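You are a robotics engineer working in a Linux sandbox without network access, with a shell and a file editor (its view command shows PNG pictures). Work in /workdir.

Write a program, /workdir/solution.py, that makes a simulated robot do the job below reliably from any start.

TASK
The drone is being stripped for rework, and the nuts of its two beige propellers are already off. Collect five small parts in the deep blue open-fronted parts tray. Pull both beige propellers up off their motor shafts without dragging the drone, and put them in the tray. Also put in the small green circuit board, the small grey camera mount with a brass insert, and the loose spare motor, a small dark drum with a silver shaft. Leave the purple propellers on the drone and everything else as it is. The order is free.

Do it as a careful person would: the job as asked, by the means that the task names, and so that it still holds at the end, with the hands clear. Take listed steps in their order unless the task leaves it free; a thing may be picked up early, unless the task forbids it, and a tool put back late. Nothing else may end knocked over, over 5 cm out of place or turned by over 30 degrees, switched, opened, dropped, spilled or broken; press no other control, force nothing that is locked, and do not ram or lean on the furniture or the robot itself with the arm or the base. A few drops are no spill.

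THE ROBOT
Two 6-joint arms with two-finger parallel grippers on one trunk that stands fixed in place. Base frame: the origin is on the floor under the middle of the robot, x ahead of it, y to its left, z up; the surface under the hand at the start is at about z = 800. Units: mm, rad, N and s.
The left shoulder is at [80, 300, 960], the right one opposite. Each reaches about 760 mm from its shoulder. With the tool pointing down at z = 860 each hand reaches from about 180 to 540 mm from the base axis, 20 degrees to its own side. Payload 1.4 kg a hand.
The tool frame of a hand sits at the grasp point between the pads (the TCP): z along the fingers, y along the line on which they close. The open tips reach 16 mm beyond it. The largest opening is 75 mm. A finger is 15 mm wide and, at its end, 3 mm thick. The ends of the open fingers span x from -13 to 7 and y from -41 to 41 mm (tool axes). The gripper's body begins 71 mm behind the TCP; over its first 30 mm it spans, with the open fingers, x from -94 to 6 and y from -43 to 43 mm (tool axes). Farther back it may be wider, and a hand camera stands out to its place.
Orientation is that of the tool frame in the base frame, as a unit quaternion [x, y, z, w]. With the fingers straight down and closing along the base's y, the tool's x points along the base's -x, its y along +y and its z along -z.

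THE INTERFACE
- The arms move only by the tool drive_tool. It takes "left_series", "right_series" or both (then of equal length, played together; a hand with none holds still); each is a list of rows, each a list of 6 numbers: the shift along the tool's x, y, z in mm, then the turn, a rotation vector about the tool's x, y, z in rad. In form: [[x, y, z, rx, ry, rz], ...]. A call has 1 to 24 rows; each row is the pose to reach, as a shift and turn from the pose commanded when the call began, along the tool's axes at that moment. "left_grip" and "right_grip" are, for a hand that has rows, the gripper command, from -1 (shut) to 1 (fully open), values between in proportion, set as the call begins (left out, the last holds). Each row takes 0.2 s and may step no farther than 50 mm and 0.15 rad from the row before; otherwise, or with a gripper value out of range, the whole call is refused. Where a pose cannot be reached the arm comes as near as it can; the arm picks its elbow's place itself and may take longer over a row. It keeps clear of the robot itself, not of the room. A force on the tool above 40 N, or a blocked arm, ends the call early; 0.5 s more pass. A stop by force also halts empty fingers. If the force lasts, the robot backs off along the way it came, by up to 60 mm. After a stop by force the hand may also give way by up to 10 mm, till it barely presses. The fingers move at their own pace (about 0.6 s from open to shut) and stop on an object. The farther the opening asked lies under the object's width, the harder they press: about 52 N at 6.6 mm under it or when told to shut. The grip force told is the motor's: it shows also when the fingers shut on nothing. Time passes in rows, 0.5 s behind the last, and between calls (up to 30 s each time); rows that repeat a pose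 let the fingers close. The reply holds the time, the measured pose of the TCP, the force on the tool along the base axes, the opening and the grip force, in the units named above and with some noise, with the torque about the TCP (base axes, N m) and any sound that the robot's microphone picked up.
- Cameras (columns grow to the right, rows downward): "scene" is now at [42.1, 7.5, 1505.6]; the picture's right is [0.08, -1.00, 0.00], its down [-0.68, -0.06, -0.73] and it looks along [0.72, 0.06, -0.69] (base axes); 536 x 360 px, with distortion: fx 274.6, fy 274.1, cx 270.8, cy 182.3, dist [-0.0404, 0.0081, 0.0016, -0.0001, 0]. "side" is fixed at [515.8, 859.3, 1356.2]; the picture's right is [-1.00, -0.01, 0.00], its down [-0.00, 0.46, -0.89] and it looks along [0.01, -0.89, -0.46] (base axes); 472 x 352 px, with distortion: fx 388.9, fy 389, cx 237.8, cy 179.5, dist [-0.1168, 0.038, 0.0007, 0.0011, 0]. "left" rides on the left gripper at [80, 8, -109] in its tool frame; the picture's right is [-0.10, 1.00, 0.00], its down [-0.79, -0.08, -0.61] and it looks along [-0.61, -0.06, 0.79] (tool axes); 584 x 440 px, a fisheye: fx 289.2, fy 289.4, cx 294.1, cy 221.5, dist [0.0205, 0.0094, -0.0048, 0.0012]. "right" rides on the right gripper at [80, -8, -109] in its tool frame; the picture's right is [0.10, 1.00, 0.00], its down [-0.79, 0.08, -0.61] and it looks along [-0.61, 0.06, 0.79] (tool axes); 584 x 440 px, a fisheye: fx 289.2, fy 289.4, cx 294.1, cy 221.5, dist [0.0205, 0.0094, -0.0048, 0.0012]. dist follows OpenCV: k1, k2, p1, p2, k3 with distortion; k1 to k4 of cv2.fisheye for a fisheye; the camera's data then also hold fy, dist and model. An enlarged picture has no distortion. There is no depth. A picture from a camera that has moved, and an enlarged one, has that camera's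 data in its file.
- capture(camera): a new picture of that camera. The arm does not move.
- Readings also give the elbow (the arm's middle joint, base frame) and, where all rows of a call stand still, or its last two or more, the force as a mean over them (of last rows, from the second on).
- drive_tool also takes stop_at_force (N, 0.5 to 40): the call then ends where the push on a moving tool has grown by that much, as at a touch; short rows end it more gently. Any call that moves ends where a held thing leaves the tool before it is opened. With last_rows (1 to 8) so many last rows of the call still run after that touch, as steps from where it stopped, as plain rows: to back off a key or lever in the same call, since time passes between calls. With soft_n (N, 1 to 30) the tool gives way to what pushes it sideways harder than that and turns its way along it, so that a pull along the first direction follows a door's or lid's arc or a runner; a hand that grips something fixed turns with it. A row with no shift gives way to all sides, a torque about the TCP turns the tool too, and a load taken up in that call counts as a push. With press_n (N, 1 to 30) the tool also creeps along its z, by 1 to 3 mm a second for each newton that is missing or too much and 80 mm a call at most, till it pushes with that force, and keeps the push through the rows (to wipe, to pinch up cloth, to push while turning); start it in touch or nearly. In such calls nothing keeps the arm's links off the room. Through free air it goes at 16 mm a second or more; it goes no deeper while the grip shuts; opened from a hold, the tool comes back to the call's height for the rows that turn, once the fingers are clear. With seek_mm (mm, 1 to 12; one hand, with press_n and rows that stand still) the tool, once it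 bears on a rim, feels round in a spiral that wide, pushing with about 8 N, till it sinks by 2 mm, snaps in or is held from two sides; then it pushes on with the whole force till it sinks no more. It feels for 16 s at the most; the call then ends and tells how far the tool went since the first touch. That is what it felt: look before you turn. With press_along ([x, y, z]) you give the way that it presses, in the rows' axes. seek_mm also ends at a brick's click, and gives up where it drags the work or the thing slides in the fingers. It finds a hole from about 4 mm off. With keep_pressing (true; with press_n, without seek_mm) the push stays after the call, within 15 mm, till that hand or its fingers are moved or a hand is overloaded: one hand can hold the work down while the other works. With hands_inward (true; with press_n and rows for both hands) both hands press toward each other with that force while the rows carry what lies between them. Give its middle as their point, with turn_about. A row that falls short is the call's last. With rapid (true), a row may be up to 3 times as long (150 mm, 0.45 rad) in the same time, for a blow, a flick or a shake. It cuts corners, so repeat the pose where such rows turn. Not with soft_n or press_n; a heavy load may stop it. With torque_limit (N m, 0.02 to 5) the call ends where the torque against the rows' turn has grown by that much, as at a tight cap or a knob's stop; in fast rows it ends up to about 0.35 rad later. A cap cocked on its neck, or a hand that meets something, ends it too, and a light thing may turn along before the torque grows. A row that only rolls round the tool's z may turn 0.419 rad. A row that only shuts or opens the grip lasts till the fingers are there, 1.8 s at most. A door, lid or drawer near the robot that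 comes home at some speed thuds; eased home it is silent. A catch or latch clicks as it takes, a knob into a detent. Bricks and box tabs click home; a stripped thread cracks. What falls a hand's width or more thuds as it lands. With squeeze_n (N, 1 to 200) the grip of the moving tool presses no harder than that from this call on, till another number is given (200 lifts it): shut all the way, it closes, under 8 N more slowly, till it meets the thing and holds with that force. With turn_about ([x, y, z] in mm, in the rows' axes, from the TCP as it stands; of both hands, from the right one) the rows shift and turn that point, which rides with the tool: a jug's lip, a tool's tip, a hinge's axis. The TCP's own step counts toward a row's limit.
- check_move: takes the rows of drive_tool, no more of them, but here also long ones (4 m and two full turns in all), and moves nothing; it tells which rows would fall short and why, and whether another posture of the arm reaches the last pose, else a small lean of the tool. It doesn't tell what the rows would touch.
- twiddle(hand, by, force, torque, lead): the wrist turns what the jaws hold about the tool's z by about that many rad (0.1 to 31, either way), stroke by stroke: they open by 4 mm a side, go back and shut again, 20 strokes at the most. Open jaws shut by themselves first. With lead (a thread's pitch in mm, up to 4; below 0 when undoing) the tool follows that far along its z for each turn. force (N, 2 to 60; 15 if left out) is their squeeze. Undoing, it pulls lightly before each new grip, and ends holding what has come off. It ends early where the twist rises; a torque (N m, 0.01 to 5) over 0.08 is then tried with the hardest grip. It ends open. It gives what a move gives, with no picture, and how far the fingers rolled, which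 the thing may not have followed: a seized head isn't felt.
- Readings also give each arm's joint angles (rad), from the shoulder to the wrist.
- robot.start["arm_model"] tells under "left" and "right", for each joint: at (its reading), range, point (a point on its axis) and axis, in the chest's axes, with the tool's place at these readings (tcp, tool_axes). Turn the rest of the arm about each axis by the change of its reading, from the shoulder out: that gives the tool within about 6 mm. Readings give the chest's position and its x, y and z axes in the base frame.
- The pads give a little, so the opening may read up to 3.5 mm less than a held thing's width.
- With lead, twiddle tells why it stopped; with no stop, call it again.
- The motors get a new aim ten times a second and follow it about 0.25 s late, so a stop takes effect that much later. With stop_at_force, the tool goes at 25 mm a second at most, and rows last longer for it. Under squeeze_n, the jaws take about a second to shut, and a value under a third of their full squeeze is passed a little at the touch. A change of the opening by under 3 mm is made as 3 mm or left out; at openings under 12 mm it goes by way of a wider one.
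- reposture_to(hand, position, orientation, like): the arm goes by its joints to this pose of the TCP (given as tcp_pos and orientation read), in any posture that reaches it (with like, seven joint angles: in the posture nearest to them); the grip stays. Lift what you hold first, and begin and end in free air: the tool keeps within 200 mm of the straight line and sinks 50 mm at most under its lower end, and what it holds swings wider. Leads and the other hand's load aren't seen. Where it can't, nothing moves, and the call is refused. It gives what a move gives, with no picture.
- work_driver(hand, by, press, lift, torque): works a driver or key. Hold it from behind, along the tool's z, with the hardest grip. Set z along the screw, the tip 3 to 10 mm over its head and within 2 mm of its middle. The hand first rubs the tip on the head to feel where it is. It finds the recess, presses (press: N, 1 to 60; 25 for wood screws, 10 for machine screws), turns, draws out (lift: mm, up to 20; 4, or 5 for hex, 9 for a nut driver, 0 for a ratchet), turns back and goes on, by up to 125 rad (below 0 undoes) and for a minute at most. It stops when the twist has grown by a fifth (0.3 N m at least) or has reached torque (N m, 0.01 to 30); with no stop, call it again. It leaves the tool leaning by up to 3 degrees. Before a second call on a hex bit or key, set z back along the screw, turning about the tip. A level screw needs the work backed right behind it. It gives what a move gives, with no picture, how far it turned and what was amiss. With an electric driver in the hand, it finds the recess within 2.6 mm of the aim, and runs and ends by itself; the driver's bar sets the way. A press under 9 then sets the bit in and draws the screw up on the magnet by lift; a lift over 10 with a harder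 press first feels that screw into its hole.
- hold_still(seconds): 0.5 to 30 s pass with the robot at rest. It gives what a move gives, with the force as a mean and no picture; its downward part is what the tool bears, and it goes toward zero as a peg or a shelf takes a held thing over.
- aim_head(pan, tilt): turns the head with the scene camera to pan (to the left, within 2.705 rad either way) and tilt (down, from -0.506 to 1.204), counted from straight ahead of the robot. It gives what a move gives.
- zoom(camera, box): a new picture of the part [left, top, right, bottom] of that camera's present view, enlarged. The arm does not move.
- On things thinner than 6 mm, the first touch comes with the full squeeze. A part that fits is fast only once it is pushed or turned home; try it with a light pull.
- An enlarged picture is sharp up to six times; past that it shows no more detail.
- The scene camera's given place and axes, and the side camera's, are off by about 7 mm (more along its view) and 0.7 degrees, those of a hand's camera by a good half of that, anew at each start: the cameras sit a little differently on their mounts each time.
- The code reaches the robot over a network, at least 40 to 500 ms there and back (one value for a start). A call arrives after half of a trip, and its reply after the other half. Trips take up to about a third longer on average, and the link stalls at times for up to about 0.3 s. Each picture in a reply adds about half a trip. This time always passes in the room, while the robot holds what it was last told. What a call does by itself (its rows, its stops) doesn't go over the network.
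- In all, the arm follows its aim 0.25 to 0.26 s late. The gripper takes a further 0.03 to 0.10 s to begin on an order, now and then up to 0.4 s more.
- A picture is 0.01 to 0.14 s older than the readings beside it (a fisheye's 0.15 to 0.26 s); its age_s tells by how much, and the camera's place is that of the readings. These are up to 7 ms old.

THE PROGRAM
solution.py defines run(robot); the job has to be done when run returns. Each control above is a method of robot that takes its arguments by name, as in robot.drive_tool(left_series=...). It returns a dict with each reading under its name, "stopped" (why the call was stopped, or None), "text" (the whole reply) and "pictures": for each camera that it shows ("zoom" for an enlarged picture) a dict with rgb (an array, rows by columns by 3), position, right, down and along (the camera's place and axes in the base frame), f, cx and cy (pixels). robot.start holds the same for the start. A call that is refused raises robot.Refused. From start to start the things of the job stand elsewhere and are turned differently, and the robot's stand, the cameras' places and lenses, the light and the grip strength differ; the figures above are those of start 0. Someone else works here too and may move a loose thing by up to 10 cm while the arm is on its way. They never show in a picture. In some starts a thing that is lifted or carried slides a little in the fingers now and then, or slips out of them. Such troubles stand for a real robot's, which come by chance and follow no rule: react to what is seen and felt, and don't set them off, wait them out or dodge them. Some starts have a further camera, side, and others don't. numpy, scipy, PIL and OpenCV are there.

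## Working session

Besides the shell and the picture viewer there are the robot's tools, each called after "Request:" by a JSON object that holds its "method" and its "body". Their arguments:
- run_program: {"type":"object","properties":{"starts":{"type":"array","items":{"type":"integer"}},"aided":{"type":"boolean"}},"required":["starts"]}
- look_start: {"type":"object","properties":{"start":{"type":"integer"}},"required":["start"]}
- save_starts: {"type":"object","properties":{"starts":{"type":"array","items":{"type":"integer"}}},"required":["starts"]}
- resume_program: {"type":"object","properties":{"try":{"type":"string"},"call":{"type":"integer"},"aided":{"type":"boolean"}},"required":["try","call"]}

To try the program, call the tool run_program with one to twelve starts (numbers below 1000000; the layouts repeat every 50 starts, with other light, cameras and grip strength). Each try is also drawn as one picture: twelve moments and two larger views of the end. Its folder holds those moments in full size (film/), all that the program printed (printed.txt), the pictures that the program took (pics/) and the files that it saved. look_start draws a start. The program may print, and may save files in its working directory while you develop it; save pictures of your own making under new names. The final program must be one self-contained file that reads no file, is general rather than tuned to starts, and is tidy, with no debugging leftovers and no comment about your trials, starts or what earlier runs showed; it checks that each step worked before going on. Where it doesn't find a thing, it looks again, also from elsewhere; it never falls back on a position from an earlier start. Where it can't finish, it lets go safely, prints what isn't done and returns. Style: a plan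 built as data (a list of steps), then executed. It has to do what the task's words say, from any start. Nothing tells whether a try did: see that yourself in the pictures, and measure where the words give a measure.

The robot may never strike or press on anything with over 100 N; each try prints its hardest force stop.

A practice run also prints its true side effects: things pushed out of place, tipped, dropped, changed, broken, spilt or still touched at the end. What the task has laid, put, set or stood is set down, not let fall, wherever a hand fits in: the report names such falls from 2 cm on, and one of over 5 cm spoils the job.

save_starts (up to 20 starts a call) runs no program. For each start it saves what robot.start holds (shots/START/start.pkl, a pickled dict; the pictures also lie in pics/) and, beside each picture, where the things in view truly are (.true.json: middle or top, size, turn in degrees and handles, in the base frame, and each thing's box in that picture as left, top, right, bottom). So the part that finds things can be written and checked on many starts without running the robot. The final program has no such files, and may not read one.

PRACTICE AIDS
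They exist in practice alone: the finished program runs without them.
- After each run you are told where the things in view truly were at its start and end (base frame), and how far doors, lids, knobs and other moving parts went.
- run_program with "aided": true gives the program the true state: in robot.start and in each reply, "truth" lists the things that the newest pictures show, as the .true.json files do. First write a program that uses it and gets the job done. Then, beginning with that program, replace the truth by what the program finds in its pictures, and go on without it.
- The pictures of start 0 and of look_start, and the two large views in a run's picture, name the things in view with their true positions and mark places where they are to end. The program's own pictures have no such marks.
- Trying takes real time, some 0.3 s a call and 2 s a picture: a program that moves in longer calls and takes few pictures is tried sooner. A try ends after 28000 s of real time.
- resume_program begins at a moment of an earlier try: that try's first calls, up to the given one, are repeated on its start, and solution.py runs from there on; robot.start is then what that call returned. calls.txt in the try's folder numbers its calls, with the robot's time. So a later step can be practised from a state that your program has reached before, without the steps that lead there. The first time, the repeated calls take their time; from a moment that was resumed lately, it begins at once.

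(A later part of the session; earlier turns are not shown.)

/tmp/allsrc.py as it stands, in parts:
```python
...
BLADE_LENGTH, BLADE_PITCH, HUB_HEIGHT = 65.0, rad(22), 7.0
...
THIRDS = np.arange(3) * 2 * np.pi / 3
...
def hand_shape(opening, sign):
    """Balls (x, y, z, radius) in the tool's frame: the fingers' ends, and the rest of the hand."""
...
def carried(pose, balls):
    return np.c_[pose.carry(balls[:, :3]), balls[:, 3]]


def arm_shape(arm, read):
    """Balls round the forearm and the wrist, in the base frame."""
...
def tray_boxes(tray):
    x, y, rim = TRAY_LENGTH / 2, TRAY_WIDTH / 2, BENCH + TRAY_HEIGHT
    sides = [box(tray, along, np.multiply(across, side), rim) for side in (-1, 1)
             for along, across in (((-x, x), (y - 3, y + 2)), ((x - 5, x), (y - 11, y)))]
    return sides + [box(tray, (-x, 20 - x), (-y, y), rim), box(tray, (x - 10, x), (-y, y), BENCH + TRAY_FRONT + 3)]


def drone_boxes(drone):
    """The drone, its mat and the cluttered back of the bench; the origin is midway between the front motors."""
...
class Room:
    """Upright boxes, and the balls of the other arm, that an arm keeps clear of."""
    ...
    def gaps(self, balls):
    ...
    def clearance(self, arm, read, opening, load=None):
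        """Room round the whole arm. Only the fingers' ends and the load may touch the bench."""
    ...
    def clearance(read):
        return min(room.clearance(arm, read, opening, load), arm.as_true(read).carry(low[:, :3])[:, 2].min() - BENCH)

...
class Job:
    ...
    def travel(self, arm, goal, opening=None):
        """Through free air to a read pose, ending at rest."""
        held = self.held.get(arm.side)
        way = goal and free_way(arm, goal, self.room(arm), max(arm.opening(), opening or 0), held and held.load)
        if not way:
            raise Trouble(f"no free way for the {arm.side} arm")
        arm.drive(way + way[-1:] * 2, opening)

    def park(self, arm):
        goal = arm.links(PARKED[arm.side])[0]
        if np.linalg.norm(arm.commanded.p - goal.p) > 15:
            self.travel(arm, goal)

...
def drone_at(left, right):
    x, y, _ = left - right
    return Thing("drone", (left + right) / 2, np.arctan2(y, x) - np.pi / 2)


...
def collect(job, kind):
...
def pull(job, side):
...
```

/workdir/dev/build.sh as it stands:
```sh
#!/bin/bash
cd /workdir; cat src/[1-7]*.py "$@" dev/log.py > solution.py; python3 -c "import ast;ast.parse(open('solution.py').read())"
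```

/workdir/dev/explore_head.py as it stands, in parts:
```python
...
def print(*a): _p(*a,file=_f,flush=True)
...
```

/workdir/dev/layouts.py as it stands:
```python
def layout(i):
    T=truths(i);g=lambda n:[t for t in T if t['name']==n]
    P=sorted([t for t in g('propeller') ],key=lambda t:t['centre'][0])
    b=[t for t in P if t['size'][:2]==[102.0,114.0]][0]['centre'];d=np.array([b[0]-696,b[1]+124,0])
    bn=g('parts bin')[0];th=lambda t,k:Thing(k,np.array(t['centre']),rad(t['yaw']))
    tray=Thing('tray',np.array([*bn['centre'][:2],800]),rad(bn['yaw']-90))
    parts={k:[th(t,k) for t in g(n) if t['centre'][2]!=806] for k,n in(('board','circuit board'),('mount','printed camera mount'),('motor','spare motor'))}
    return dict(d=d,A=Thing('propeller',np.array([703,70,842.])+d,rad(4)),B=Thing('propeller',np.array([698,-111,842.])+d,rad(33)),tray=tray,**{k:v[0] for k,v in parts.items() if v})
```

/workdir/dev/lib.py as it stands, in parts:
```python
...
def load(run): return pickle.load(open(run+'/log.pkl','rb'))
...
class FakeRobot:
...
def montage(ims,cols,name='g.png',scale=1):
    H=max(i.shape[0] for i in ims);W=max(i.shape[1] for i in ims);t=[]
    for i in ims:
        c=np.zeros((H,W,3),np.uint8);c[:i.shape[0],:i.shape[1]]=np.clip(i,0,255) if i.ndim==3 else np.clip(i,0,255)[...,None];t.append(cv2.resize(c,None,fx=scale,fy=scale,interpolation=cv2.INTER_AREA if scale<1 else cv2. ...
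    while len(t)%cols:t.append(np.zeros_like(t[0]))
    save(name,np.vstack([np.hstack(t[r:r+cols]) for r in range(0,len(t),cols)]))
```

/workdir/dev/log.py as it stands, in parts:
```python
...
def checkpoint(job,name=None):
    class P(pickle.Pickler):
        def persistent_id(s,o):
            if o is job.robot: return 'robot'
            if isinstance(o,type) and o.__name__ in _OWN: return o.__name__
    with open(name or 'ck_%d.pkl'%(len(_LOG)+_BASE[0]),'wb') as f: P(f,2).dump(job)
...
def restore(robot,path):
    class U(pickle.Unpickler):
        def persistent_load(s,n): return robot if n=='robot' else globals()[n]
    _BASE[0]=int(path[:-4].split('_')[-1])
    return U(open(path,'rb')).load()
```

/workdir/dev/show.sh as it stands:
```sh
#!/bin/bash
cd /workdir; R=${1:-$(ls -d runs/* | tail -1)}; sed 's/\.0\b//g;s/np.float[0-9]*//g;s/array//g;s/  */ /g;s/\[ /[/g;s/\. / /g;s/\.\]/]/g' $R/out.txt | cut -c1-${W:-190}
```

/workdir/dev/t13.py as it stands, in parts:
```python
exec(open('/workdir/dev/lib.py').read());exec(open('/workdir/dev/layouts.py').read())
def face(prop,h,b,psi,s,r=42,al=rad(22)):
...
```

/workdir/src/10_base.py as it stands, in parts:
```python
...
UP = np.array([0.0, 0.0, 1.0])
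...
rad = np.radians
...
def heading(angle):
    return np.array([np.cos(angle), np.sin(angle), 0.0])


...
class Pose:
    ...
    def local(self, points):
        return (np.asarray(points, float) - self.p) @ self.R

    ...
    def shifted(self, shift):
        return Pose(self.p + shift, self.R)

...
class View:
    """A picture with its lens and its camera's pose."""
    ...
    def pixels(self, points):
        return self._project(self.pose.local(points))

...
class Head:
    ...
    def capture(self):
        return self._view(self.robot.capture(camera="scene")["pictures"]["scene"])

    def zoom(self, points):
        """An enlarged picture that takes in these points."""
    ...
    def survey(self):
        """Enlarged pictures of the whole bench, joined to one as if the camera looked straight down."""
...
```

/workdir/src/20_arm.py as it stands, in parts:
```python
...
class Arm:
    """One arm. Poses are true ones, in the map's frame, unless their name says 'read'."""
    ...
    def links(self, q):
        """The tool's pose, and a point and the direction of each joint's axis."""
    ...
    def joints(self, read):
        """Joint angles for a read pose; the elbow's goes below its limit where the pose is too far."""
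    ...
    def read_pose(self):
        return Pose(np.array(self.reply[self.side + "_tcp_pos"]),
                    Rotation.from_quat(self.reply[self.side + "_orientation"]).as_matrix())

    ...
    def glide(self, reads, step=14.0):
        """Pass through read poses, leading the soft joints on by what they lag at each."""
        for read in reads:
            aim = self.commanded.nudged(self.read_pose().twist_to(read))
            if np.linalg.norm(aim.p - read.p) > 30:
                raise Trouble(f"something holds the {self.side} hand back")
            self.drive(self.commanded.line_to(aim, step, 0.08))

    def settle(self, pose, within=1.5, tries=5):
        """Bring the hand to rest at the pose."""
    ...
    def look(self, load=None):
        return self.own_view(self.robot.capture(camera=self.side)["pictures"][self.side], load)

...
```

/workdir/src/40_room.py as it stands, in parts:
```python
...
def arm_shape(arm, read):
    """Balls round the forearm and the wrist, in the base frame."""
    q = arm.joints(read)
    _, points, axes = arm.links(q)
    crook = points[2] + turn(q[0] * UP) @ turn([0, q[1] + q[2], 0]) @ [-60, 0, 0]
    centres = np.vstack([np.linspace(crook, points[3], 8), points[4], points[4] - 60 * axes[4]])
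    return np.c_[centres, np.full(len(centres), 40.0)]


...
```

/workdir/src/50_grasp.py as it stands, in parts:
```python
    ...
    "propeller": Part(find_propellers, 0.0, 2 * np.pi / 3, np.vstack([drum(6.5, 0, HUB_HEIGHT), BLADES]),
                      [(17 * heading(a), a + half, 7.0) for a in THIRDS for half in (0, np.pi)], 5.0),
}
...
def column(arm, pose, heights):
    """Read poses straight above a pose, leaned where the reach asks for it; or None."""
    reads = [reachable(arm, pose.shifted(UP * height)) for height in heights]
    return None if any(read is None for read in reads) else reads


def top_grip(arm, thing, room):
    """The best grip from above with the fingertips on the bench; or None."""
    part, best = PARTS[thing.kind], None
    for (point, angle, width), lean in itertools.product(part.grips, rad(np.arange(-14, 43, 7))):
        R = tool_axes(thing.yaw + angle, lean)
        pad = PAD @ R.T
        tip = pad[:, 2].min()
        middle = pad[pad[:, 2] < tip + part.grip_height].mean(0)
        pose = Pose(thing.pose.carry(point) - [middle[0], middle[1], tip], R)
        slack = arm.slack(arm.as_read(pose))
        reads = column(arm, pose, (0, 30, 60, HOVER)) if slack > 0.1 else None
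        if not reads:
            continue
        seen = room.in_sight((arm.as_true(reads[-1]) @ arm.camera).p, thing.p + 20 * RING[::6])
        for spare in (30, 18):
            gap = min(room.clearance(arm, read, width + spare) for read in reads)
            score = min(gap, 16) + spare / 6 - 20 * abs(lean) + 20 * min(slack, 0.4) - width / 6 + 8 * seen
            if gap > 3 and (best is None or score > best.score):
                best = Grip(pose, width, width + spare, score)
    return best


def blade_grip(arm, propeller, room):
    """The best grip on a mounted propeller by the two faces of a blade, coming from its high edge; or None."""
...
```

```bash
cd /workdir && cat dev/t13.py; cat > dev/t23.py <<'EOF'
exec(open('dev/lib.py').read());exec(open('dev/layouts.py').read()) if False else None
def best_grips(arm,prop,room,spins,steeps=(0,6,12)):
    out=[]
    for spin in spins:
        best=None
        for k,steeper,sweep,flip in itertools.product(range(3),rad(steeps),rad(np.arange(-52.5,53,7.5)),(1,-1)):
            angle=prop.yaw+THIRDS[k]+rad(spin)
            blade,pitch=heading(angle),BLADE_PITCH+steeper
            chord=-heading(angle+arm.sign*np.pi/2)*np.cos(pitch)-UP*np.sin(pitch)
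            y,z=flip*np.cross(chord,blade),np.cos(sweep)*chord-np.sin(sweep)*blade
            R=np.array([np.cross(y,z),y,z]).T
            pose=Pose(prop.p+42*blade+UP*(HUB_HEIGHT/2+1.5)-R@[-1,0,4],R)
            reads=[pose.shifted(s) for s in (0,-25*z,30*UP)]
            slack=min(map(arm.slack,reads))
            if slack>0.02:
                gap=min(room.clearance(arm,r,20) for r in reads)
                sc=min(gap,15)-6*abs(sweep)-40*steeper
                if best is None or sc>best[0]: best=(sc,round(gap),round(np.degrees(angle)),round(np.degrees(steeper)),round(np.degrees(sweep)),flip)
        out.append(best and best[1:])
    return out
for i in range(29):
    L=layout(i);r=FakeRobot(i);arm=Arm(r,'left')
    A=replace(L['A'],p=L['A'].p-UP*3.5);B=replace(L['B'],p=L['B'].p-UP*3.5)
    drone=drone_at(A.p,B.p)
    room=Room(tray_boxes(L['tray'])+drone_boxes(drone))
    g=best_grips(arm,A,room,[0])
    print(i,L['d'][:2],'tray rel A',(L['tray'].p-A.p)[:2],round(np.degrees(L['tray'].yaw)),g, best_grips(arm,A,room,[-25,-15,15,25]) if not g[0] or g[0][0]<12 else '')
EOF
time python3 dev/t23.py
```

```text
exec(open('/workdir/dev/lib.py').read());exec(open('/workdir/dev/layouts.py').read())
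def face(prop,h,b,psi,s,r=42,al=rad(22)):
    cd=-heading(b+h*np.pi/2)*np.cos(al)-UP*np.sin(al);n=np.cross(cd,heading(b))
    z=np.cos(psi)*cd-np.sin(psi)*heading(b);y=s*n;R=np.array([np.cross(y,z),y,z]).T
    return Pose(prop.p+heading(b)*r+UP*1.5-R@[-1,0,4],R)
for i in (1,6,16,26,4,7,9,12,0,11,23):
    Lo=layout(i);R=FakeRobot(i);t=Lo['tray'];a=Arm(R,'left')
    room=Room(tray_boxes(t));res=[]
    for bs,al in((Lo['A'].yaw+THIRDS,22),(Lo['A'].yaw+THIRDS,32),(rad(np.arange(40,150,10)),22)):
        best=(-99,)
        for b in bs:
            for psi in rad(np.arange(-37.5,61,7.5)):
                for s in(1,-1):
                    G=face(Lo['A'],1,b,psi,s,al=rad(al))
                    if a.slack(G)<.05: continue
                    c=room.clearance(a,G,20)
                    if c>best[0]: best=(round(c),*np.degrees([b,psi]).round(),s,round(a.joints(G)[2],2),round(room.clearance(a,G.shifted(-25*G.R[:,2]),20)))
        res.append(np.array(best))
    print(i,Lo['d'][:2],t.p[:2],*res)Traceback (most recent call last):
  File "/workdir/dev/t23.py", line 22, in <module>
    L=layout(i);r=FakeRobot(i);arm=Arm(r,'left')
      ^^^^^^
NameError: name 'layout' is not defined

real	0m0.713s
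user	0m0.638s
sys	0m0.140s
```

```bash
cd /workdir && sed -i '1s/.*/exec(open("dev\/lib.py").read());exec(open("dev\/layouts.py").read())/' dev/t23.py && time python3 dev/t23.py
```

```text
0 [0. 0.] tray rel A [-225.  232.] 77 [(4, 124, 0, 7, 1)] [(8, 99, 0, -7, -1), (7, 109, 0, 0, -1), (3, 139, 0, 22, 1), (3, 149, 0, 30, 1)]
1 [  0. -50.] tray rel A [-251.  169.] 61 [(5, 124, 0, 15, 1)] [(6, 99, 6, 0, 1), (1, 109, 0, 7, 1), (3, 139, 0, 30, 1), (4, 149, 0, 38, 1)]
2 [-50.   0.] tray rel A [-251.  218.] -270 [(4, 124, 0, 7, 1)] [(6, 99, 0, 7, 1), (7, 109, 0, 0, -1), (3, 139, 0, 15, 1), (3, 149, 0, 22, 1)]
3 [50. 50.] tray rel A [-263.  300.] -97 [(5, 124, 0, 15, 1)] [(9, 99, 0, 0, -1), (7, 109, 0, 0, -1), (3, 139, 0, 30, 1), (4, 149, 0, 38, 1)]
4 [ -50. -150.] tray rel A [-264.  286.] 28 [(5, 124, 0, 30, 1)] [(9, 99, 0, 0, -1), (7, 109, 0, 15, -1), (4, 139, 0, 38, 1), (-1, 29, 0, -15, 1)]
5 [   0. -100.] tray rel A [-249.  274.] 38 [(5, 124, 0, 30, 1)] [(9, 99, 0, 0, -1), (7, 109, 0, 7, -1), (4, 139, 0, 38, 1), (-1, 29, 0, -15, 1)]
6 [  0. -50.] tray rel A [-267.  187.] -197 [(-12, 124, 0, 15, 1)] [(7, 99, 0, -15, -1), (5, 109, 12, 22, 1), (-10, 139, 0, 30, 1), (-1, 149, 0, 38, 1)]
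7 [0. 0.] tray rel A [-255.  204.] -164 [(4, 124, 0, 7, 1)] [(9, 99, 0, 0, -1), (7, 109, 0, 0, -1), (3, 139, 0, 22, 1), (3, 149, 0, 30, 1)]
8 [   0. -100.] tray rel A [-302.  281.] 72 [(5, 124, 0, 30, 1)] [(9, 99, 0, 0, -1), (7, 109, 0, 7, -1), (4, 139, 0, 38, 1), (-1, 29, 0, -15, 1)]
9 [-50. -50.] tray rel A [-255.  221.] -176 [(4, 124, 0, 7, 1)] [(9, 99, 0, 0, -1), (7, 109, 0, 7, -1), (3, 139, 0, 22, 1), (3, 149, 0, 30, 1)]
10 [  0. -50.] tray rel A [-278.  240.] -83 [(5, 124, 0, 15, 1)] [(9, 99, 0, 0, -1), (7, 109, 0, 7, -1), (3, 139, 0, 30, 1), (4, 149, 0, 38, 1)]
11 [ 50. -50.] tray rel A [-272.  251.] 19 [(5, 124, 0, 30, 1)] [(9, 99, 0, 0, -1), (7, 109, 0, 0, -1), (4, 139, 0, 45, 1), (2, 149, 0, 53, 1)]
12 [-100. -100.] tray rel A [-235.  235.] -87 [(4, 124, 0, 7, 1)] [(6, 99, 0, 0, -1), (5, 109, 0, 0, 1), (3, 139, 0, 22, 1), (3, 149, 0, 30, 1)]
13 [ 50. -50.] tray rel A [-228.  330.] -155 [(5, 124, 0, 30, 1)] [(9, 99, 0, 0, -1), (7, 109, 0, 0, -1), (4, 139, 0, 45, 1), (2, 149, 0, 53, 1)]
14 [  0. -50.] tray rel A [-255.  309.] -77 [(5, 124, 0, 15, 1)] [(9, 99, 0, 0, -1), (7, 109, 0, 7, -1), (3, 139, 0, 30, 1), (4, 149, 0, 38, 1)]
15 [50. 50.] tray rel A [-289.  304.] -252 [(5, 124, 0, 15, 1)] [(9, 99, 0, 0, -1), (7, 109, 0, 0, -1), (3, 139, 0, 30, 1), (4, 149, 0, 38, 1)]
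16 [ -50. -150.] tray rel A [-253.  227.] -237 [(4, 124, 0, 30, 1)] [(6, 99, 0, 7, 1), (5, 109, 0, 15, 1), (4, 139, 0, 38, 1), (2, 149, 0, 53, 1)]
17 [-50. -50.] tray rel A [-243.  242.] -75 [(4, 124, 0, 7, 1)] [(8, 99, 0, -7, -1), (5, 109, 0, 0, 1), (3, 139, 0, 22, 1), (3, 149, 0, 30, 1)]
18 [ -50. -150.] tray rel A [-265.  343.] -197 [(5, 124, 0, 30, 1)] [(9, 99, 0, 0, -1), (7, 109, 0, 15, -1), (4, 139, 0, 38, 1), (-1, 29, 0, -15, 1)]
19 [ -50. -150.] tray rel A [-222.  387.] -66 [(5, 124, 0, 30, 1)] [(9, 99, 0, 0, -1), (7, 109, 0, 15, -1), (4, 139, 0, 38, 1), (-1, 29, 0, -15, 1)]
20 [50. 50.] tray rel A [-259.  326.] -28 [(5, 124, 0, 15, 1)] [(9, 99, 0, 0, -1), (7, 109, 0, 0, -1), (3, 139, 0, 30, 1), (4, 149, 0, 38, 1)]
21 [0. 0.] tray rel A [-228.  332.] -16 [(4, 124, 0, 7, 1)] [(9, 99, 0, 0, -1), (7, 109, 0, 0, -1), (3, 139, 0, 22, 1), (3, 149, 0, 30, 1)]
22 [50.  0.] tray rel A [-268.  242.] 73 [(5, 124, 0, 22, 1)] [(8, 99, 0, -7, -1), (7, 109, 0, 0, -1), (4, 139, 0, 38, 1), (3, 149, 0, 45, 1)]
23 [   0. -100.] tray rel A [-191.  296.] -81 [(5, 124, 0, 30, 1)] [(9, 99, 0, 0, -1), (7, 109, 0, 7, -1), (4, 139, 0, 38, 1), (-1, 29, 0, -15, 1)]
24 [   0. -100.] tray rel A [-209.  365.] -113 [(5, 124, 0, 30, 1)] [(9, 99, 0, 0, -1), (7, 109, 0, 7, -1), (4, 139, 0, 38, 1), (-1, 29, 0, -15, 1)]
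25 [50.  0.] tray rel A [-271.  315.] -150 [(5, 124, 0, 22, 1)] [(9, 99, 0, 0, -1), (7, 109, 0, 0, -1), (4, 139, 0, 38, 1), (3, 149, 0, 45, 1)]
26 [  0. -50.] tray rel A [-270.  198.] -247 [(5, 124, 0, 15, 1)] [(7, 99, 0, -15, -1), (-3, 109, 0, 7, 1), (3, 139, 0, 30, 1), (4, 149, 0, 38, 1)]
27 [ -50. -150.] tray rel A [-228.  340.] -147 [(5, 124, 0, 30, 1)] [(9, 99, 0, 0, -1), (7, 109, 0, 15, -1), (4, 139, 0, 38, 1), (-1, 29, 0, -15, 1)]
28 [-50. -50.] tray rel A [-258.  283.] -102 [(4, 124, 0, 7, 1)] [(9, 99, 0, 0, -1), (7, 109, 0, 7, -1), (3, 139, 0, 22, 1), (3, 149, 0, 30, 1)]
real	0m14.046s
user	0m13.845s
sys	0m0.194s
```

```bash
cd /workdir && cat > dev/r3.py <<'EOF'


def run(robot):
    job = restore(robot, "/workdir/runs/016_start2/ck_186.pkl")
    arm = job.left
    propeller = job.mounted["left"]
    grip = blade_grip(arm, propeller, job.room(arm, propeller))
    back = grip.pose.shifted(-25 * grip.pose.R[:, 2])
    job.travel(arm, column(arm, back, [80])[0], grip.opening)
    job.look(arm)
    arm.glide(column(arm, back, [45, 20]))
    job.look(arm)
    arm.settle(back)
    keep = []
    side = View(robot.capture(camera="side")["pictures"]["side"])
    _, pts, _ = arm.links(arm.joints(arm.read_pose()))
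    for cam, v in (("side", side), ("scene", job.head.wide)):
        c = v.pixels((pts[3] + pts[4]) / 2 + [20, 0, 0])
        s = np.array([v.width, v.height]) / (5.0 if cam == "side" else 5.0)
        keep.append(robot.zoom(camera=cam, box=np.r_[c - s, c + s].tolist())["pictures"]["zoom"])
    pickle.dump((keep, arm.read_pose().p, arm.read_pose().R, arm.pose().p, arm.pose().R), open("k.pkl", "wb"))
    arm.glide(column(arm, back, [45, 80]))
    job.park(arm)
    checkpoint(job)
    collect(job, "propeller")
    checkpoint(job)
    job.survey()
    checkpoint(job)
    pull(job, "left")
    checkpoint(job)
    collect(job, "propeller")
    job.park(job.left)
EOF
python3 - <<'EOF'
p='/workdir/src/50_grasp.py';s=open(p).read()
s=s.replace("[(17 * heading(a), a + half, 7.0) for a in THIRDS for half in (0, np.pi)], 5.0),","[(8 * heading(a), a, 13.0) for a in THIRDS], 5.0),")
s=s.replace("for spare in (30, 18):","for spare in (40, 32) if thing.kind == 'propeller' else (30, 18):")
open(p,'w').write(s)
EOF
dev/build.sh dev/r3.py
```

```text
(no output)
```

Request:
{"method": "resume_program", "body": {"try": "016_start2", "call": 186, "aided": true}}

```text
start 2: the program crashed; ended at 529 s after 124 calls; force stops 0; side effects: prop fr was dropped, not set down; propeller was let fall 17 cm into its place; picture: runs/023_start2/film.png
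truly, at the start (base frame, mm): propeller middle [666.0, 68.0, 842.0], turned -90.0 degrees; parts bin middle [402.0, 288.0, 862.0], turned -180.0 degrees; propeller middle [646.0, -124.0, 842.0], turned -90.0 degrees; spare motor middle [427.0, 141.0, 802.0], turned -48.0 degrees; circuit board middle [497.0, 70.0, 801.0], turned 24.0 degrees; printed camera mount middle [367.0, 83.0, 807.0], turned 110.0 degrees; spare motor's bell middle [427.0, 141.0, 811.0], turned to -0.0 degrees (shut 0.0, open 360.0); brass insert middle [367.0, 83.0, 817.0], slid to 0.0 (shut 0.0, open 5.0); circuit board middle [600.0, 390.0, 806.0], turned -82.0 degrees; solder reel middle [695.0, 270.0, 843.0], turned to -0.0 degrees (shut 0.0, open 360.0); solder dispenser middle [686.0, 270.0, 829.0], turned -90.0 degrees; front left motor middle [648.0, -111.0, 831.0], turned to 0.0 degrees (shut 0.0, open 360.0); battery pack middle [610.0, 550.0, 824.0], turned -90.0 degrees; front right motor middle [653.0, 70.0, 831.0], turned to 0.0 degrees (shut 0.0, open 360.0); battery checker middle [750.0, 390.0, 817.0], turned -86.0 degrees; black wire of the red pack middle [613.0, 625.0, 817.0]
truly, at the end (base frame, mm): propeller middle [482.0, 137.0, 804.0], turned -20.0 degrees; parts bin middle [402.0, 288.0, 862.0], turned -180.0 degrees; propeller middle [412.0, 301.0, 811.0], turned -29.0 degrees; printed camera mount middle [401.0, 272.0, 811.0], turned 2.0 degrees; spare motor's bell middle [399.0, 227.0, 815.0], turned to 0.7 degrees (shut 0.0, open 360.0); front right motor middle [654.0, 71.0, 831.0], turned to 6.9 degrees (shut 0.0, open 360.0); front left motor middle [648.0, -110.0, 831.0], turned to 3.9 degrees (shut 0.0, open 360.0); racing drone middle [719.0,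 -22.0, 853.0], turned 116.0 degrees; front battery strap middle [742.0, -22.0, 865.0], turned to -0.1 degrees (shut -12.0, open 35.0); solder reel middle [695.0, 270.0, 843.0], turned to -0.0 degrees (shut 0.0, open 360.0); solder dispenser middle [686.0, 270.0, 829.0], turned -90.0 degrees; rear battery strap middle [767.0, -17.0, 865.0], turned to 0.0 degrees (shut -12.0, open 35.0); propeller nut middle [790.0, 67.0, 848.0], turned -90.0 degrees; propeller middle [799.0, 74.0, 842.0], turned -90.0 degrees; circuit board middle [600.0, 390.0, 806.0], turned -82.0 degrees; rear right motor middle [790.0, 67.0, 831.0], turned to -0.0 degrees (shut 0.0, open 360.0)
truly, parts that move: spare motor's bell turns from 0 (shut) to 360 (open) degrees: -0 at the start, -0 to 0.7 on the way, 0.7 at the end; brass insert slides from 0 (shut) to 5 (open) mm: 0 at the start, 0 to 0 on the way, 0 at the end; solder reel turns from 0 (shut) to 360 (open) degrees: -0 at the start, -0 to -0 on the way, -0 at the end; front left motor turns from 0 (shut) to 360 (open) degrees: 0 at the start, 0 to 12.3 on the way, 3.9 at the end; front right motor turns from 0 (shut) to 360 (open) degrees: 0 at the start, 0 to 7.1 on the way, 6.9 at the end; front battery strap turns from -12 (shut) to 35 (open) degrees: -0 at the start, -0.1 to -0 on the way, -0.1 at the end; rear battery strap turns from -12 (shut) to 35 (open) degrees: -0 at the start, -0 to -0 on the way, 0 at the end; rear right motor turns from 0 (shut) to 360 (open) degrees: -0 at the start, -0 to -0 on the way, -0 at the end
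Traceback (most recent call last):
  File "solution.py", line 1452, in run
    try: _run(Logged(robot))
         ~~~~^^^^^^^^^^^^^^^
  File "solution.py", line 1430, in run
    collect(job, "propeller")
    ~~~~~~~^^^^^^^^^^^^^^^^^^
  File "solution.py", line 1287, in collect
    put_in_tray(job, job.left)
    ~~~~~~~~~~~^^^^^^^^^^^^^^^
  File "solution.py", line 1261, in put_in_tray
    job.travel(arm, column(arm, job.tray.pose @ place, heights[:1])[0])
    ~~~~~~~~~~^^^^^^^^^^^^^^^^^^^^^^^^^^^^^^^^^^^^^^^^^^^^^^^^^^^^^^^^^
  File "solution.py", line 1124, in travel
    arm.drive(way + way[-1:] * 2, opening)
    ~~~~~~~~~^^^^^^^^^^^^^^^^^^^^^^^^^^^^^
  File "solution.py", line 459, in drive
    raise Trouble(self.reply["stopped"])
<run_path>.Trouble: stopped in row 9 (left hand): the held thing left the tool; the commanded pose is now the measured one
```

```bash
cd /workdir && dev/show.sh
```

```text
[2] fix left [-0.2 0 -0.1 -0.1 0.1 -0 ] 151
[5] fix left [-0.1 0.5 0.8 0.2 -0 0.1] 94
[16] grip propeller left lean 0 13 53 35
[18] fix left [2.5 1.3 -1.9 0.4 -0.4 0.1] 179
[18] seen propeller (([-0.6, -0.1, 0 ]), 0, 0.91)
[21] fix left [0.9 1.1 -0.2 0.2 -0.2 0.1] 188
[21] seen propeller (([0.4, 0 , 0 ]), 0, 0.94)
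[24] down [0.2 -0.9 -0.7 -0.1 0 -0.1] T[420, -26, 804, -67, 0]
[25] shut 11.2 [0.6 -1.5 -0.7 -0.4 0.1 -0.1] T[421, -27, 804, -67, 0]
[28] up 11.2 T[422, -26, 893, -64, 1]
[30] fix left [0.9 -2 1.4 -0.4 -0.2 -0.2] 351
[30] tray (([-3.9, 2.2, 0 ]), (1.1), (0.871)) [24 0 24.7]
[33] in [-1.4 0.7 1.7]
[34] in [2.4 0.7 6.6]
[35] in [0.7 -1.1 -0.4]
[36] in [-0.7 -0 0.3]
[37] in [-0.1 -0.3 -0.4]
[38] placed [0.8 -0.1 0.7 0.1 -0.3 -0 ] 10.9 T[413, 301, 810, -29, 1]
[44] out T[412, 301, 811, -29, 0]
[54] survey Thing(kind='tray', p=([404 , 299.1, 800 ]), yaw=(1.5856347564994508), score=(0.9748135134577751))
[55] refit left (([1 , -0.2, 3.5]), (5))
[57] fix right [-1.6 1.4 0.1 0.1 -0.2 0.1] 347
[60] fix right [-0.9 -0.1 0.6 0.1 -0.3 0.1] 216
[63] holding [0.7 0.7 -3.3 0.7 -0.3 0.1] T[718, -23, 853, 116, 0]
[63] blade left [-30.8 32.2 6.6] pitch 26 -1
[65] fix left [-2.1 -2 -1.1 -0.1 -0.1 -0.3] 267
[68] fix left [-0.4 -1.5 0.4 0.2 -0 -0.1] 119
[71] at [-0.8 0.5 -1.8 -0.1 -0.1 0.1] T[667, 70, 842, -85, 0] T[719, -22, 853, 116, 0]
[72] TEXT heard: pop
[72] shut 0.6 [0.8 0.9 0.5 -0.1 -0.4 0.3] T[668, 70, 841, -83, 5] T[719, -22, 853, 116, 0]
[73] lift [0.1 0.2 0.5 0.1 0.2 0 ] [0.1 0.1 -0 ] 0.6 T[668, 70, 841, -83, 6] T[719, -22, 853, 116, 0]
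[74] lift [-0.1 0.5 0.8 0.2 0.3 -0 ] [0.1 0.2 -0.1] 0.6 T[668, 70, 841, -84, 6] T[719, -22, 853, 116, 0]
[75] lift [-0.2 0.4 1 0.3 0.4 0 ] [0.2 0.2 -0.1] 0.6 T[668, 70, 841, -84, 6] T[719, -22, 853, 116, 0]
[76] lift [0.1 0.4 4.2 0.2 0.4 -0.2] [0.2 0.2 -0.1] 0.6 T[668, 70, 844, -84, 6] T[719, -22, 853, 116, 0]
[77] lift [-0.3 -0.4 6.1 0.1 0.4 -0.2] [0.3 0.2 -0.1] 0.6 T[668, 70, 846, -84, 6] T[719, -22, 853, 116, 0]
[78] lift [-0.3 0.3 7.3 0.2 0.5 -0.3] [0.4 0.3 -0.1] 0.6 T[668, 70, 847, -84, 6] T[719, -22, 853, 116, 0]
[79] lift [0.1 0.6 12.3 0.1 0.4 -0.2] [0.4 0.3 -0.1] 0.6 T[668, 70, 852, -84, 6] T[719, -22, 853, 116, 0]
[80] lift [-0.6 -0.4 14.7 0 0.5 -0.4] [0.5 0.3 -0.1] 0.6 T[668, 70, 854, -84, 6] T[719, -22, 853, 116, 0]
[81] lift [-0.6 0.1 15.6 0.3 0.7 -0.3] [0.5 0.3 -0.1] 0.6 T[667, 71, 855, -84, 6] T[719, -22, 853, 116, 0]
[82] lift [0.4 -0.4 20.8 0.3 0.6 -0.2] [0.6 0.3 -0.1] 0.6 T[668, 70, 861, -84, 6] T[719, -22, 853, 116, 0]
[83] lift [0.7 -0.2 26.1 0.1 0.3 -0.1] [0.6 0.3 -0.1] 0.6 T[669, 70, 866, -84, 6] T[719, -22, 853, 116, 0]
[84] lift [0.8 0.2 30.7 0 0.2 -0.1] [0.5 0.5 -0.3] 0.6 T[669, 70, 871, -84, 6] T[719, -22, 853, 116, 0]
[88] released T[719, -22, 853, 116, 0]
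[89] set down at [391.7 34.1 817.1] pitch 34 tilt 8
[91] fix left [2.4 1.1 -0.4 0.1 0.2 0.3] 302
[95] laid [1 -1.2 0.5 -0.1 -0.7 0.2] 0.6 T[432, -11, 810, -87, 13]
[96] open T[431, -11, 804, -89, 9]
[97] back T[430, -10, 804, -89, 0]
[108] survey Thing(kind='tray', p=([403.9, 299 , 800 ]), yaw=(1.5857623375754517), score=(0.9744378849864006)) ('propeller', ([419.8, 0.2, 800 ]), 0.89)
[108] grip propeller left lean 0 13 53 33
[111] fix left [-0.9 0.1 -1.6 -0 0.5 -0 ] 302
[111] seen propeller (([-0.6, -0.8, 0 ]), 0, 1.03)
[114] fix left [0.2 -0.4 -0.4 0 -0 -0.1] 220
[114] seen propeller (([-0.2, -0.2, 0 ]), 0, 1.03)
[119] down [1.6 -1.1 -0.7 -0.4 -0.5 0.1] T[430, -10, 804, -89, 0]
[120] shut 9.2 [-2 -0 -1 -0.3 -0.1 0.1] T[429, -8, 806, -89, 8]
[123] up 9.2 T[433, -10, 900, -89, 11]
[124] STOPPED stopped in row 9 (left hand): the held thing left the tool; the commanded pose is now the measured one
[124] TEXT heard: thud
[124] TEXT stopped in row 9 (left hand): the held thing left the tool; the commanded pose is now the measured one
[124] Traceback (most recent call last):
 File "solution.py", line 1452, in run
 try: _run(Logged(robot))
 ~~~~^^^^^^^^^^^^^^^
 File "solution.py", line 1430, in run
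 collect(job, "propeller")
 ~~~~~~~^^^^^^^^^^^^^^^^^^
 File "solution.py", line 1287, in collect
 put_in_tray(job, job.left)
 ~~~~~~~~~~~^^^^^^^^^^^^^^^
 File "solution.py", line 1261, in put_in_tray
 job.travel(arm, column(arm, job.tray.pose @ place, heights[:1])[0])
 ~~~~~~~~~~^^^^^^^^^^^^^^^^^^^^^^^^^^^^^^^^^^^^^^^^^^^^^^^^^^^^^^^^^
 File "solution.py", line 1124, in travel
 arm.drive(way + way[-1:] * 2, opening)
 ~~~~~~~~~^^^^^^^^^^^^^^^^^^^^^^^^^^^^^
 File "solution.py", line 459, in drive
 raise Trouble(self.reply["stopped"])
<run_path>.Trouble: stopped in row 9 (left hand): the held thing left the tool; the commanded pose is now the measured one
```

```bash
cd /workdir && sed -i 's/\[(8 \* heading(a), a, 13.0)/[(6 * heading(a), a, 13.0)/' src/50_grasp.py && ls runs/023_start2 && python3 - <<'EOF'
exec(open('dev/lib.py').read())
keep,p,R,tp,tR=pickle.load(open('runs/023_start2/k.pkl','rb'))
arm=Arm(FakeRobot(2),'left');read=Pose(p,R)
ims=[]
for pic in keep:
    v=View(pic);im=cv2.resize(v.rgb,None,fx=1.5,fy=1.5,interpolation=cv2.INTER_CUBIC)
    im=np.clip((im/255.)**0.6*255,0,255).astype(np.uint8)
    for b in np.vstack([arm_shape(arm,read),carried(Pose(tp,tR),hand_shape(20,1.0)[1])]):
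        c=v.pixels(b[:3])*1.5;r=b[3]*v.focal[0]*1.5/v.pose.local(b[:3])[2]
        cv2.circle(im,c.astype(int).tolist(),int(max(r,1)),(255,255,0),1)
    ims.append(im)
montage(ims,2)
print(arm.joints(read))
EOF
```

```text
calls.txt
ck_202.pkl
ck_230.pkl
ck_240.pkl
ck_294.pkl
film
film.png
k.pkl
log.pkl
out.txt
pics
printed.txt
solution.py
[-0.6  1.1  1.1  0.1 -1.   0.9]
```

View /workdir/view/g.png

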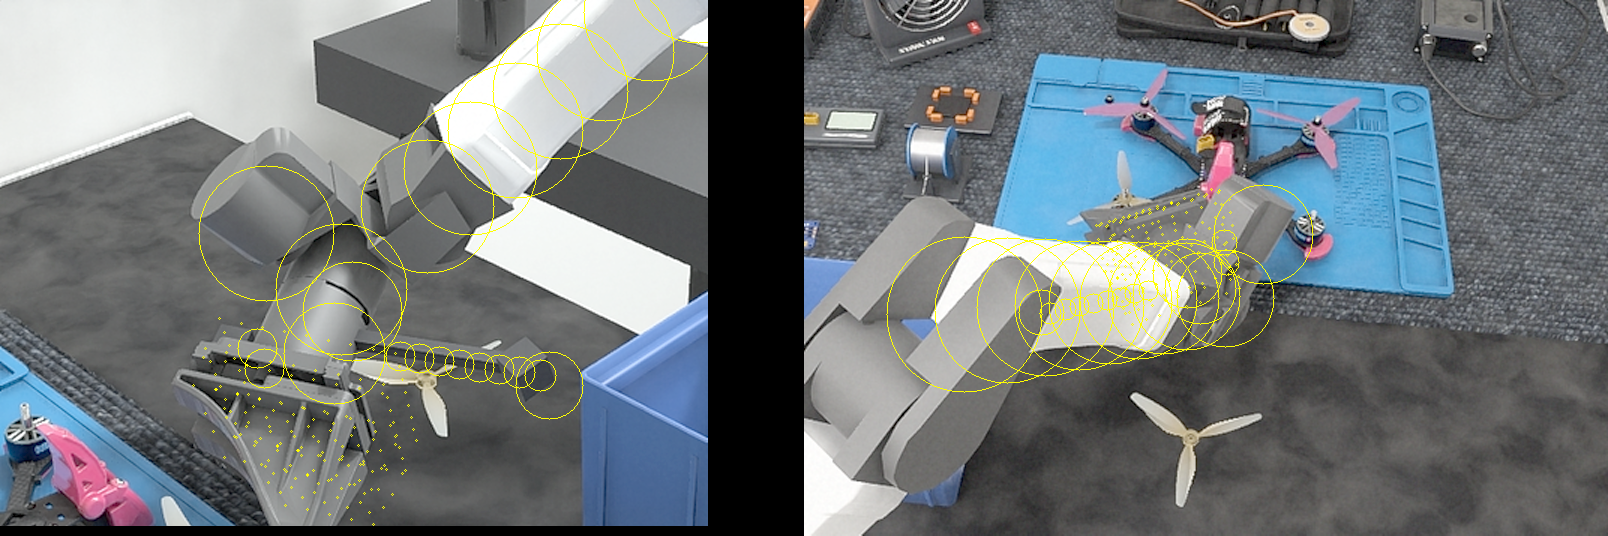

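```bash
cd /workdir && sed -i 's/np.full(len(centres), 40.0)/np.full(len(centres), 37.0)/' src/40_room.py && cat > dev/t23.py <<'EOF'
exec(open("dev/lib.py").read());exec(open("dev/layouts.py").read())
def best_grip(arm,prop,troom,droom,spin,steep):
    best=None
    for k,sweep,flip,r in itertools.product(range(3),rad(np.arange(-52.5,53,7.5)),(1,-1),(42,)):
        angle=prop.yaw+THIRDS[k]+rad(spin)
        blade,pitch=heading(angle),BLADE_PITCH+rad(steep)
        chord=-heading(angle+arm.sign*np.pi/2)*np.cos(pitch)-UP*np.sin(pitch)
        y,z=flip*np.cross(chord,blade),np.cos(sweep)*chord-np.sin(sweep)*blade
        R=np.array([np.cross(y,z),y,z]).T
        pose=Pose(prop.p+r*blade+UP*(HUB_HEIGHT/2+1.5)-R@[-1,0,4],R)
        reads=[pose.shifted(s) for s in (0,-18*z,30*UP)]
        slack=min(map(arm.slack,reads))
        if slack>0.02:
            gap=min(troom.clearance(arm,r,20) for r in reads)
            dg=min(droom.clearance(arm,r,20) for r in reads)
            if dg>0 and (best is None or gap>best[0]): best=(round(gap),round(np.degrees(angle)),round(np.degrees(sweep)),flip,round(dg))
    return best
for i in range(29):
    L=layout(i);r=FakeRobot(i);arm=Arm(r,'left')
    A=replace(L['A'],p=L['A'].p-UP*3.5);B=replace(L['B'],p=L['B'].p-UP*3.5)
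    drone=drone_at(A.p,B.p)
    tr,dr=Room(tray_boxes(L['tray'])),Room(drone_boxes(drone))
    g=best_grip(arm,A,tr,dr,0,0)
    if not g or g[0]<30: print(i,(L['tray'].p-A.p)[:2],round(np.degrees(L['tray'].yaw)),g,*[best_grip(arm,A,tr,dr,0,s) for s in (6,12,18,24)],'spin',*[best_grip(arm,A,tr,dr,s,6) for s in (-25,)])
EOF
time python3 dev/t23.py
```

```text
0 [-225.  232.] 77 (22, 124, 7, 1, 4) (10, 124, 45, 1, 4) (12, 124, 45, 1, 4) (14, 124, 45, 1, 5) (17, 124, 45, 1, 5) spin (29, 99, -15, -1, 8)
1 [-251.  169.] 61 (14, 124, 15, 1, 5) (15, 124, 22, 1, 5) (18, 124, 22, 1, 4) (17, 124, 30, 1, 3) (20, 124, 30, 1, 3) spin (23, 99, 0, 1, 6)
3 [-263.  300.] -97 (29, 124, 15, 1, 5) (34, 124, 22, 1, 5) (38, 124, 22, 1, 4) (40, 124, 30, 1, 3) (44, 124, 30, 1, 3) spin (37, 99, 0, -1, 9)
4 [-264.  286.] 28 (26, 124, 30, 1, 5) (32, 124, 30, 1, 4) (37, 124, 30, 1, 4) (40, 124, 30, 1, 3) (42, 124, 38, 1, 4) spin (37, 99, 7, 1, 6)
5 [-249.  274.] 38 (26, 124, 30, 1, 5) (32, 124, 30, 1, 4) (37, 124, 30, 1, 4) (38, 124, 38, 1, 4) (42, 124, 38, 1, 4) spin (37, 99, 0, -1, 9)
6 [-267.  187.] -197 (-3, 124, 45, 1, 4) (-1, 124, 45, 1, 4) (0, 124, 45, 1, 4) (2, 124, 45, 1, 5) (4, 124, 45, 1, 5) spin (17, 99, 15, 1, 6)
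8 [-302.  281.] 72 (26, 124, 30, 1, 5) (32, 124, 30, 1, 4) (37, 124, 30, 1, 4) (38, 124, 38, 1, 4) (42, 124, 38, 1, 4) spin (37, 99, 0, -1, 9)
10 [-278.  240.] -83 (29, 124, 15, 1, 5) (27, 124, 45, 1, 4) (32, 124, 45, 1, 4) (36, 124, 45, 1, 5) (39, 124, 45, 1, 5) spin (37, 99, 0, 1, 6)
11 [-272.  251.] 19 (26, 124, 30, 1, 5) (30, 124, 38, 1, 4) (35, 124, 38, 1, 4) (36, 124, 45, 1, 5) (39, 124, 45, 1, 5) spin (37, 99, 0, -1, 9)
13 [-228.  330.] -155 (26, 124, 30, 1, 5) (30, 124, 38, 1, 4) (35, 124, 38, 1, 4) (36, 124, 45, 1, 5) (39, 124, 45, 1, 5) spin (37, 99, 0, -1, 9)
14 [-255.  309.] -77 (29, 124, 15, 1, 5) (34, 124, 22, 1, 5) (38, 124, 22, 1, 4) (40, 124, 30, 1, 3) (44, 124, 30, 1, 3) spin (37, 99, 0, -1, 9)
15 [-289.  304.] -252 (29, 124, 15, 1, 5) (34, 124, 22, 1, 5) (38, 124, 22, 1, 4) (40, 124, 30, 1, 3) (44, 124, 30, 1, 3) spin (37, 99, 0, -1, 9)
16 [-253.  227.] -237 (7, 124, 30, 1, 5) (7, 124, 30, 1, 4) (7, 124, 30, 1, 4) (7, 124, 30, 1, 3) (-3, 124, 38, 1, 4) spin (15, 99, 7, 1, 6)
18 [-265.  343.] -197 (26, 124, 30, 1, 5) (32, 124, 30, 1, 4) (37, 124, 30, 1, 4) (40, 124, 30, 1, 3) (42, 124, 38, 1, 4) spin (37, 99, 7, 1, 6)
19 [-222.  387.] -66 (26, 124, 30, 1, 5) (32, 124, 30, 1, 4) (37, 124, 30, 1, 4) (40, 124, 30, 1, 3) (42, 124, 38, 1, 4) spin (37, 99, 7, 1, 6)
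20 [-259.  326.] -28 (29, 124, 15, 1, 5) (34, 124, 22, 1, 5) (38, 124, 22, 1, 4) (40, 124, 30, 1, 3) (44, 124, 30, 1, 3) spin (37, 99, 0, -1, 9)
22 [-268.  242.] 73 (28, 124, 22, 1, 5) (34, 124, 22, 1, 5) (37, 124, 30, 1, 4) (40, 124, 30, 1, 3) (42, 124, 38, 1, 4) spin (37, 99, 7, 1, 6)
23 [-191.  296.] -81 (26, 124, 30, 1, 5) (32, 124, 30, 1, 4) (37, 124, 30, 1, 4) (30, 124, 38, 1, 4) (30, 124, 38, 1, 4) spin (37, 99, 0, -1, 9)
24 [-209.  365.] -113 (26, 124, 30, 1, 5) (32, 124, 30, 1, 4) (37, 124, 30, 1, 4) (38, 124, 38, 1, 4) (42, 124, 38, 1, 4) spin (37, 99, 0, -1, 9)
25 [-271.  315.] -150 (28, 124, 22, 1, 5) (34, 124, 22, 1, 5) (37, 124, 30, 1, 4) (40, 124, 30, 1, 3) (42, 124, 38, 1, 4) spin (37, 99, 0, -1, 9)
26 [-270.  198.] -247 (12, 124, 15, 1, 5) (-5, 124, 22, 1, 5) (-2, 124, 45, 1, 4) (6, 124, 45, 1, 5) (10, 124, 45, 1, 5) spin (16, 99, 15, 1, 6)
27 [-228.  340.] -147 (26, 124, 30, 1, 5) (32, 124, 30, 1, 4) (37, 124, 30, 1, 4) (40, 124, 30, 1, 3) (42, 124, 38, 1, 4) spin (37, 99, 7, 1, 6)
real	0m5.444s
user	0m5.454s
sys	0m0.138s
```

```bash
cd /workdir && cat > dev/t24.py <<'EOF'
exec(open("dev/lib.py").read());exec(open("dev/layouts.py").read())
def limiting(arm,room,read):
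    ends,rest=hand_shape(20,arm.sign);b=np.vstack([carried(read,rest),arm_shape(arm,read)]);g=room.gaps(b);k=g.argmin()
    return ('arm%d'%(k-len(rest)) if k>=len(rest) else tuple(rest[k,:3].round().astype(int).tolist()))
def best_grip(arm,prop,troom,droom,spins,steeps,rs,zs,back):
    best=None
    for spin,steep,sweep,flip,r,zz in itertools.product(spins,steeps,rad(np.arange(-22.5,53,7.5)),(1,-1),rs,zs):
        a0=prop.yaw+THIRDS[1];angle=a0+rad(spin)
        blade,pitch=heading(angle),BLADE_PITCH+rad(steep)
        chord=-heading(angle+arm.sign*np.pi/2)*np.cos(pitch)-UP*np.sin(pitch)
        y,z=flip*np.cross(chord,blade),np.cos(sweep)*chord-np.sin(sweep)*blade
        R=np.array([np.cross(y,z),y,z]).T
        pose=Pose(prop.p+r*heading(a0)+UP*(HUB_HEIGHT/2+1.5)-R@[-1,0,zz],R)
        reads=[pose.shifted(s) for s in (0,-(back+4-zz)*z,30*UP)]
        slack=min(map(arm.slack,reads))
        if slack>0.02:
            gap=min(troom.clearance(arm,r,20) for r in reads)
            dg=min(droom.clearance(arm,r,20) for r in reads)
            if dg>0 and (best is None or gap>best[0]): best=(round(gap),spin,steep,round(np.degrees(sweep)),flip,r,zz,round(dg),round(troom.clearance(arm,reads[0],20)),limiting(arm,troom,reads[1]))
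    return best
for i in (6,16,26,1,0):
    L=layout(i);r=FakeRobot(i);arm=Arm(r,'left')
    A=replace(L['A'],p=L['A'].p-UP*3.5);B=replace(L['B'],p=L['B'].p-UP*3.5)
    drone=drone_at(A.p,B.p)
    tr,dr=Room(tray_boxes(L['tray'])),Room(drone_boxes(drone))
    print(i)
    for args in (([0],[0],[42],[4],22),([0],[0,-6,6],[34,42,54],[8],22),([0,-10,10],[0,-6,6],[34,42,54],[8],22),([0,-20,20],[0,-6,6],[34,42,54],[8],22)):
        print('  ',best_grip(arm,A,tr,dr,*args))
EOF
time python3 dev/t24.py
```

```text
6
   (-7, 0, 0, 45, 1, 42, 4, 4, 0, (85, 8, -117))
   (6, 0, -6, 15, -1, 34, 8, 4, 13, (-85, 10, -102))
   (16, -10, -6, 0, -1, 34, 8, 4, 20, (-97, 19, -95))
   (10, -20, -6, -7, -1, 34, 8, 3, 18, (-97, 45, -95))
16
   (5, 0, 0, 30, 1, 42, 4, 5, 13, (85, 8, -117))
   (16, 0, -6, 22, 1, 42, 8, 6, 16, (85, 8, -117))
   (16, 0, -6, 22, 1, 42, 8, 6, 16, (85, 8, -117))
   (21, -20, 0, 7, 1, 34, 8, 3, 29, (85, 8, -117))
26
   (12, 0, 0, 15, 1, 42, 4, 5, 14, (85, 8, -117))
   (21, 0, -6, 15, 1, 34, 8, 4, 22, (85, 8, -117))
   (21, 0, -6, 15, 1, 34, 8, 4, 22, (85, 8, -117))
   (21, 0, -6, 15, 1, 34, 8, 4, 22, (85, 8, -117))
1
   (14, 0, 0, 15, 1, 42, 4, 5, 14, (85, 8, -117))
   (20, 0, 6, 22, 1, 34, 8, 4, 23, (85, 8, -117))
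   (22, -10, 6, 15, 1, 34, 8, 4, 22, (85, 8, -117))
   (22, -20, 6, 0, 1, 42, 8, 6, 30, (85, 8, -117))
0
   (22, 0, 0, 7, 1, 42, 4, 4, 22, (85, 8, -117))
   (23, 0, -6, 7, 1, 34, 8, 2, 23, (85, 8, -117))
   (26, -10, 0, 0, 1, 34, 8, 2, 26, (85, 8, -117))
   (30, -20, 0, -7, -1, 34, 8, 3, 30, (-97, 32, -95))
real	0m8.454s
user	0m8.547s
sys	0m0.076s
```

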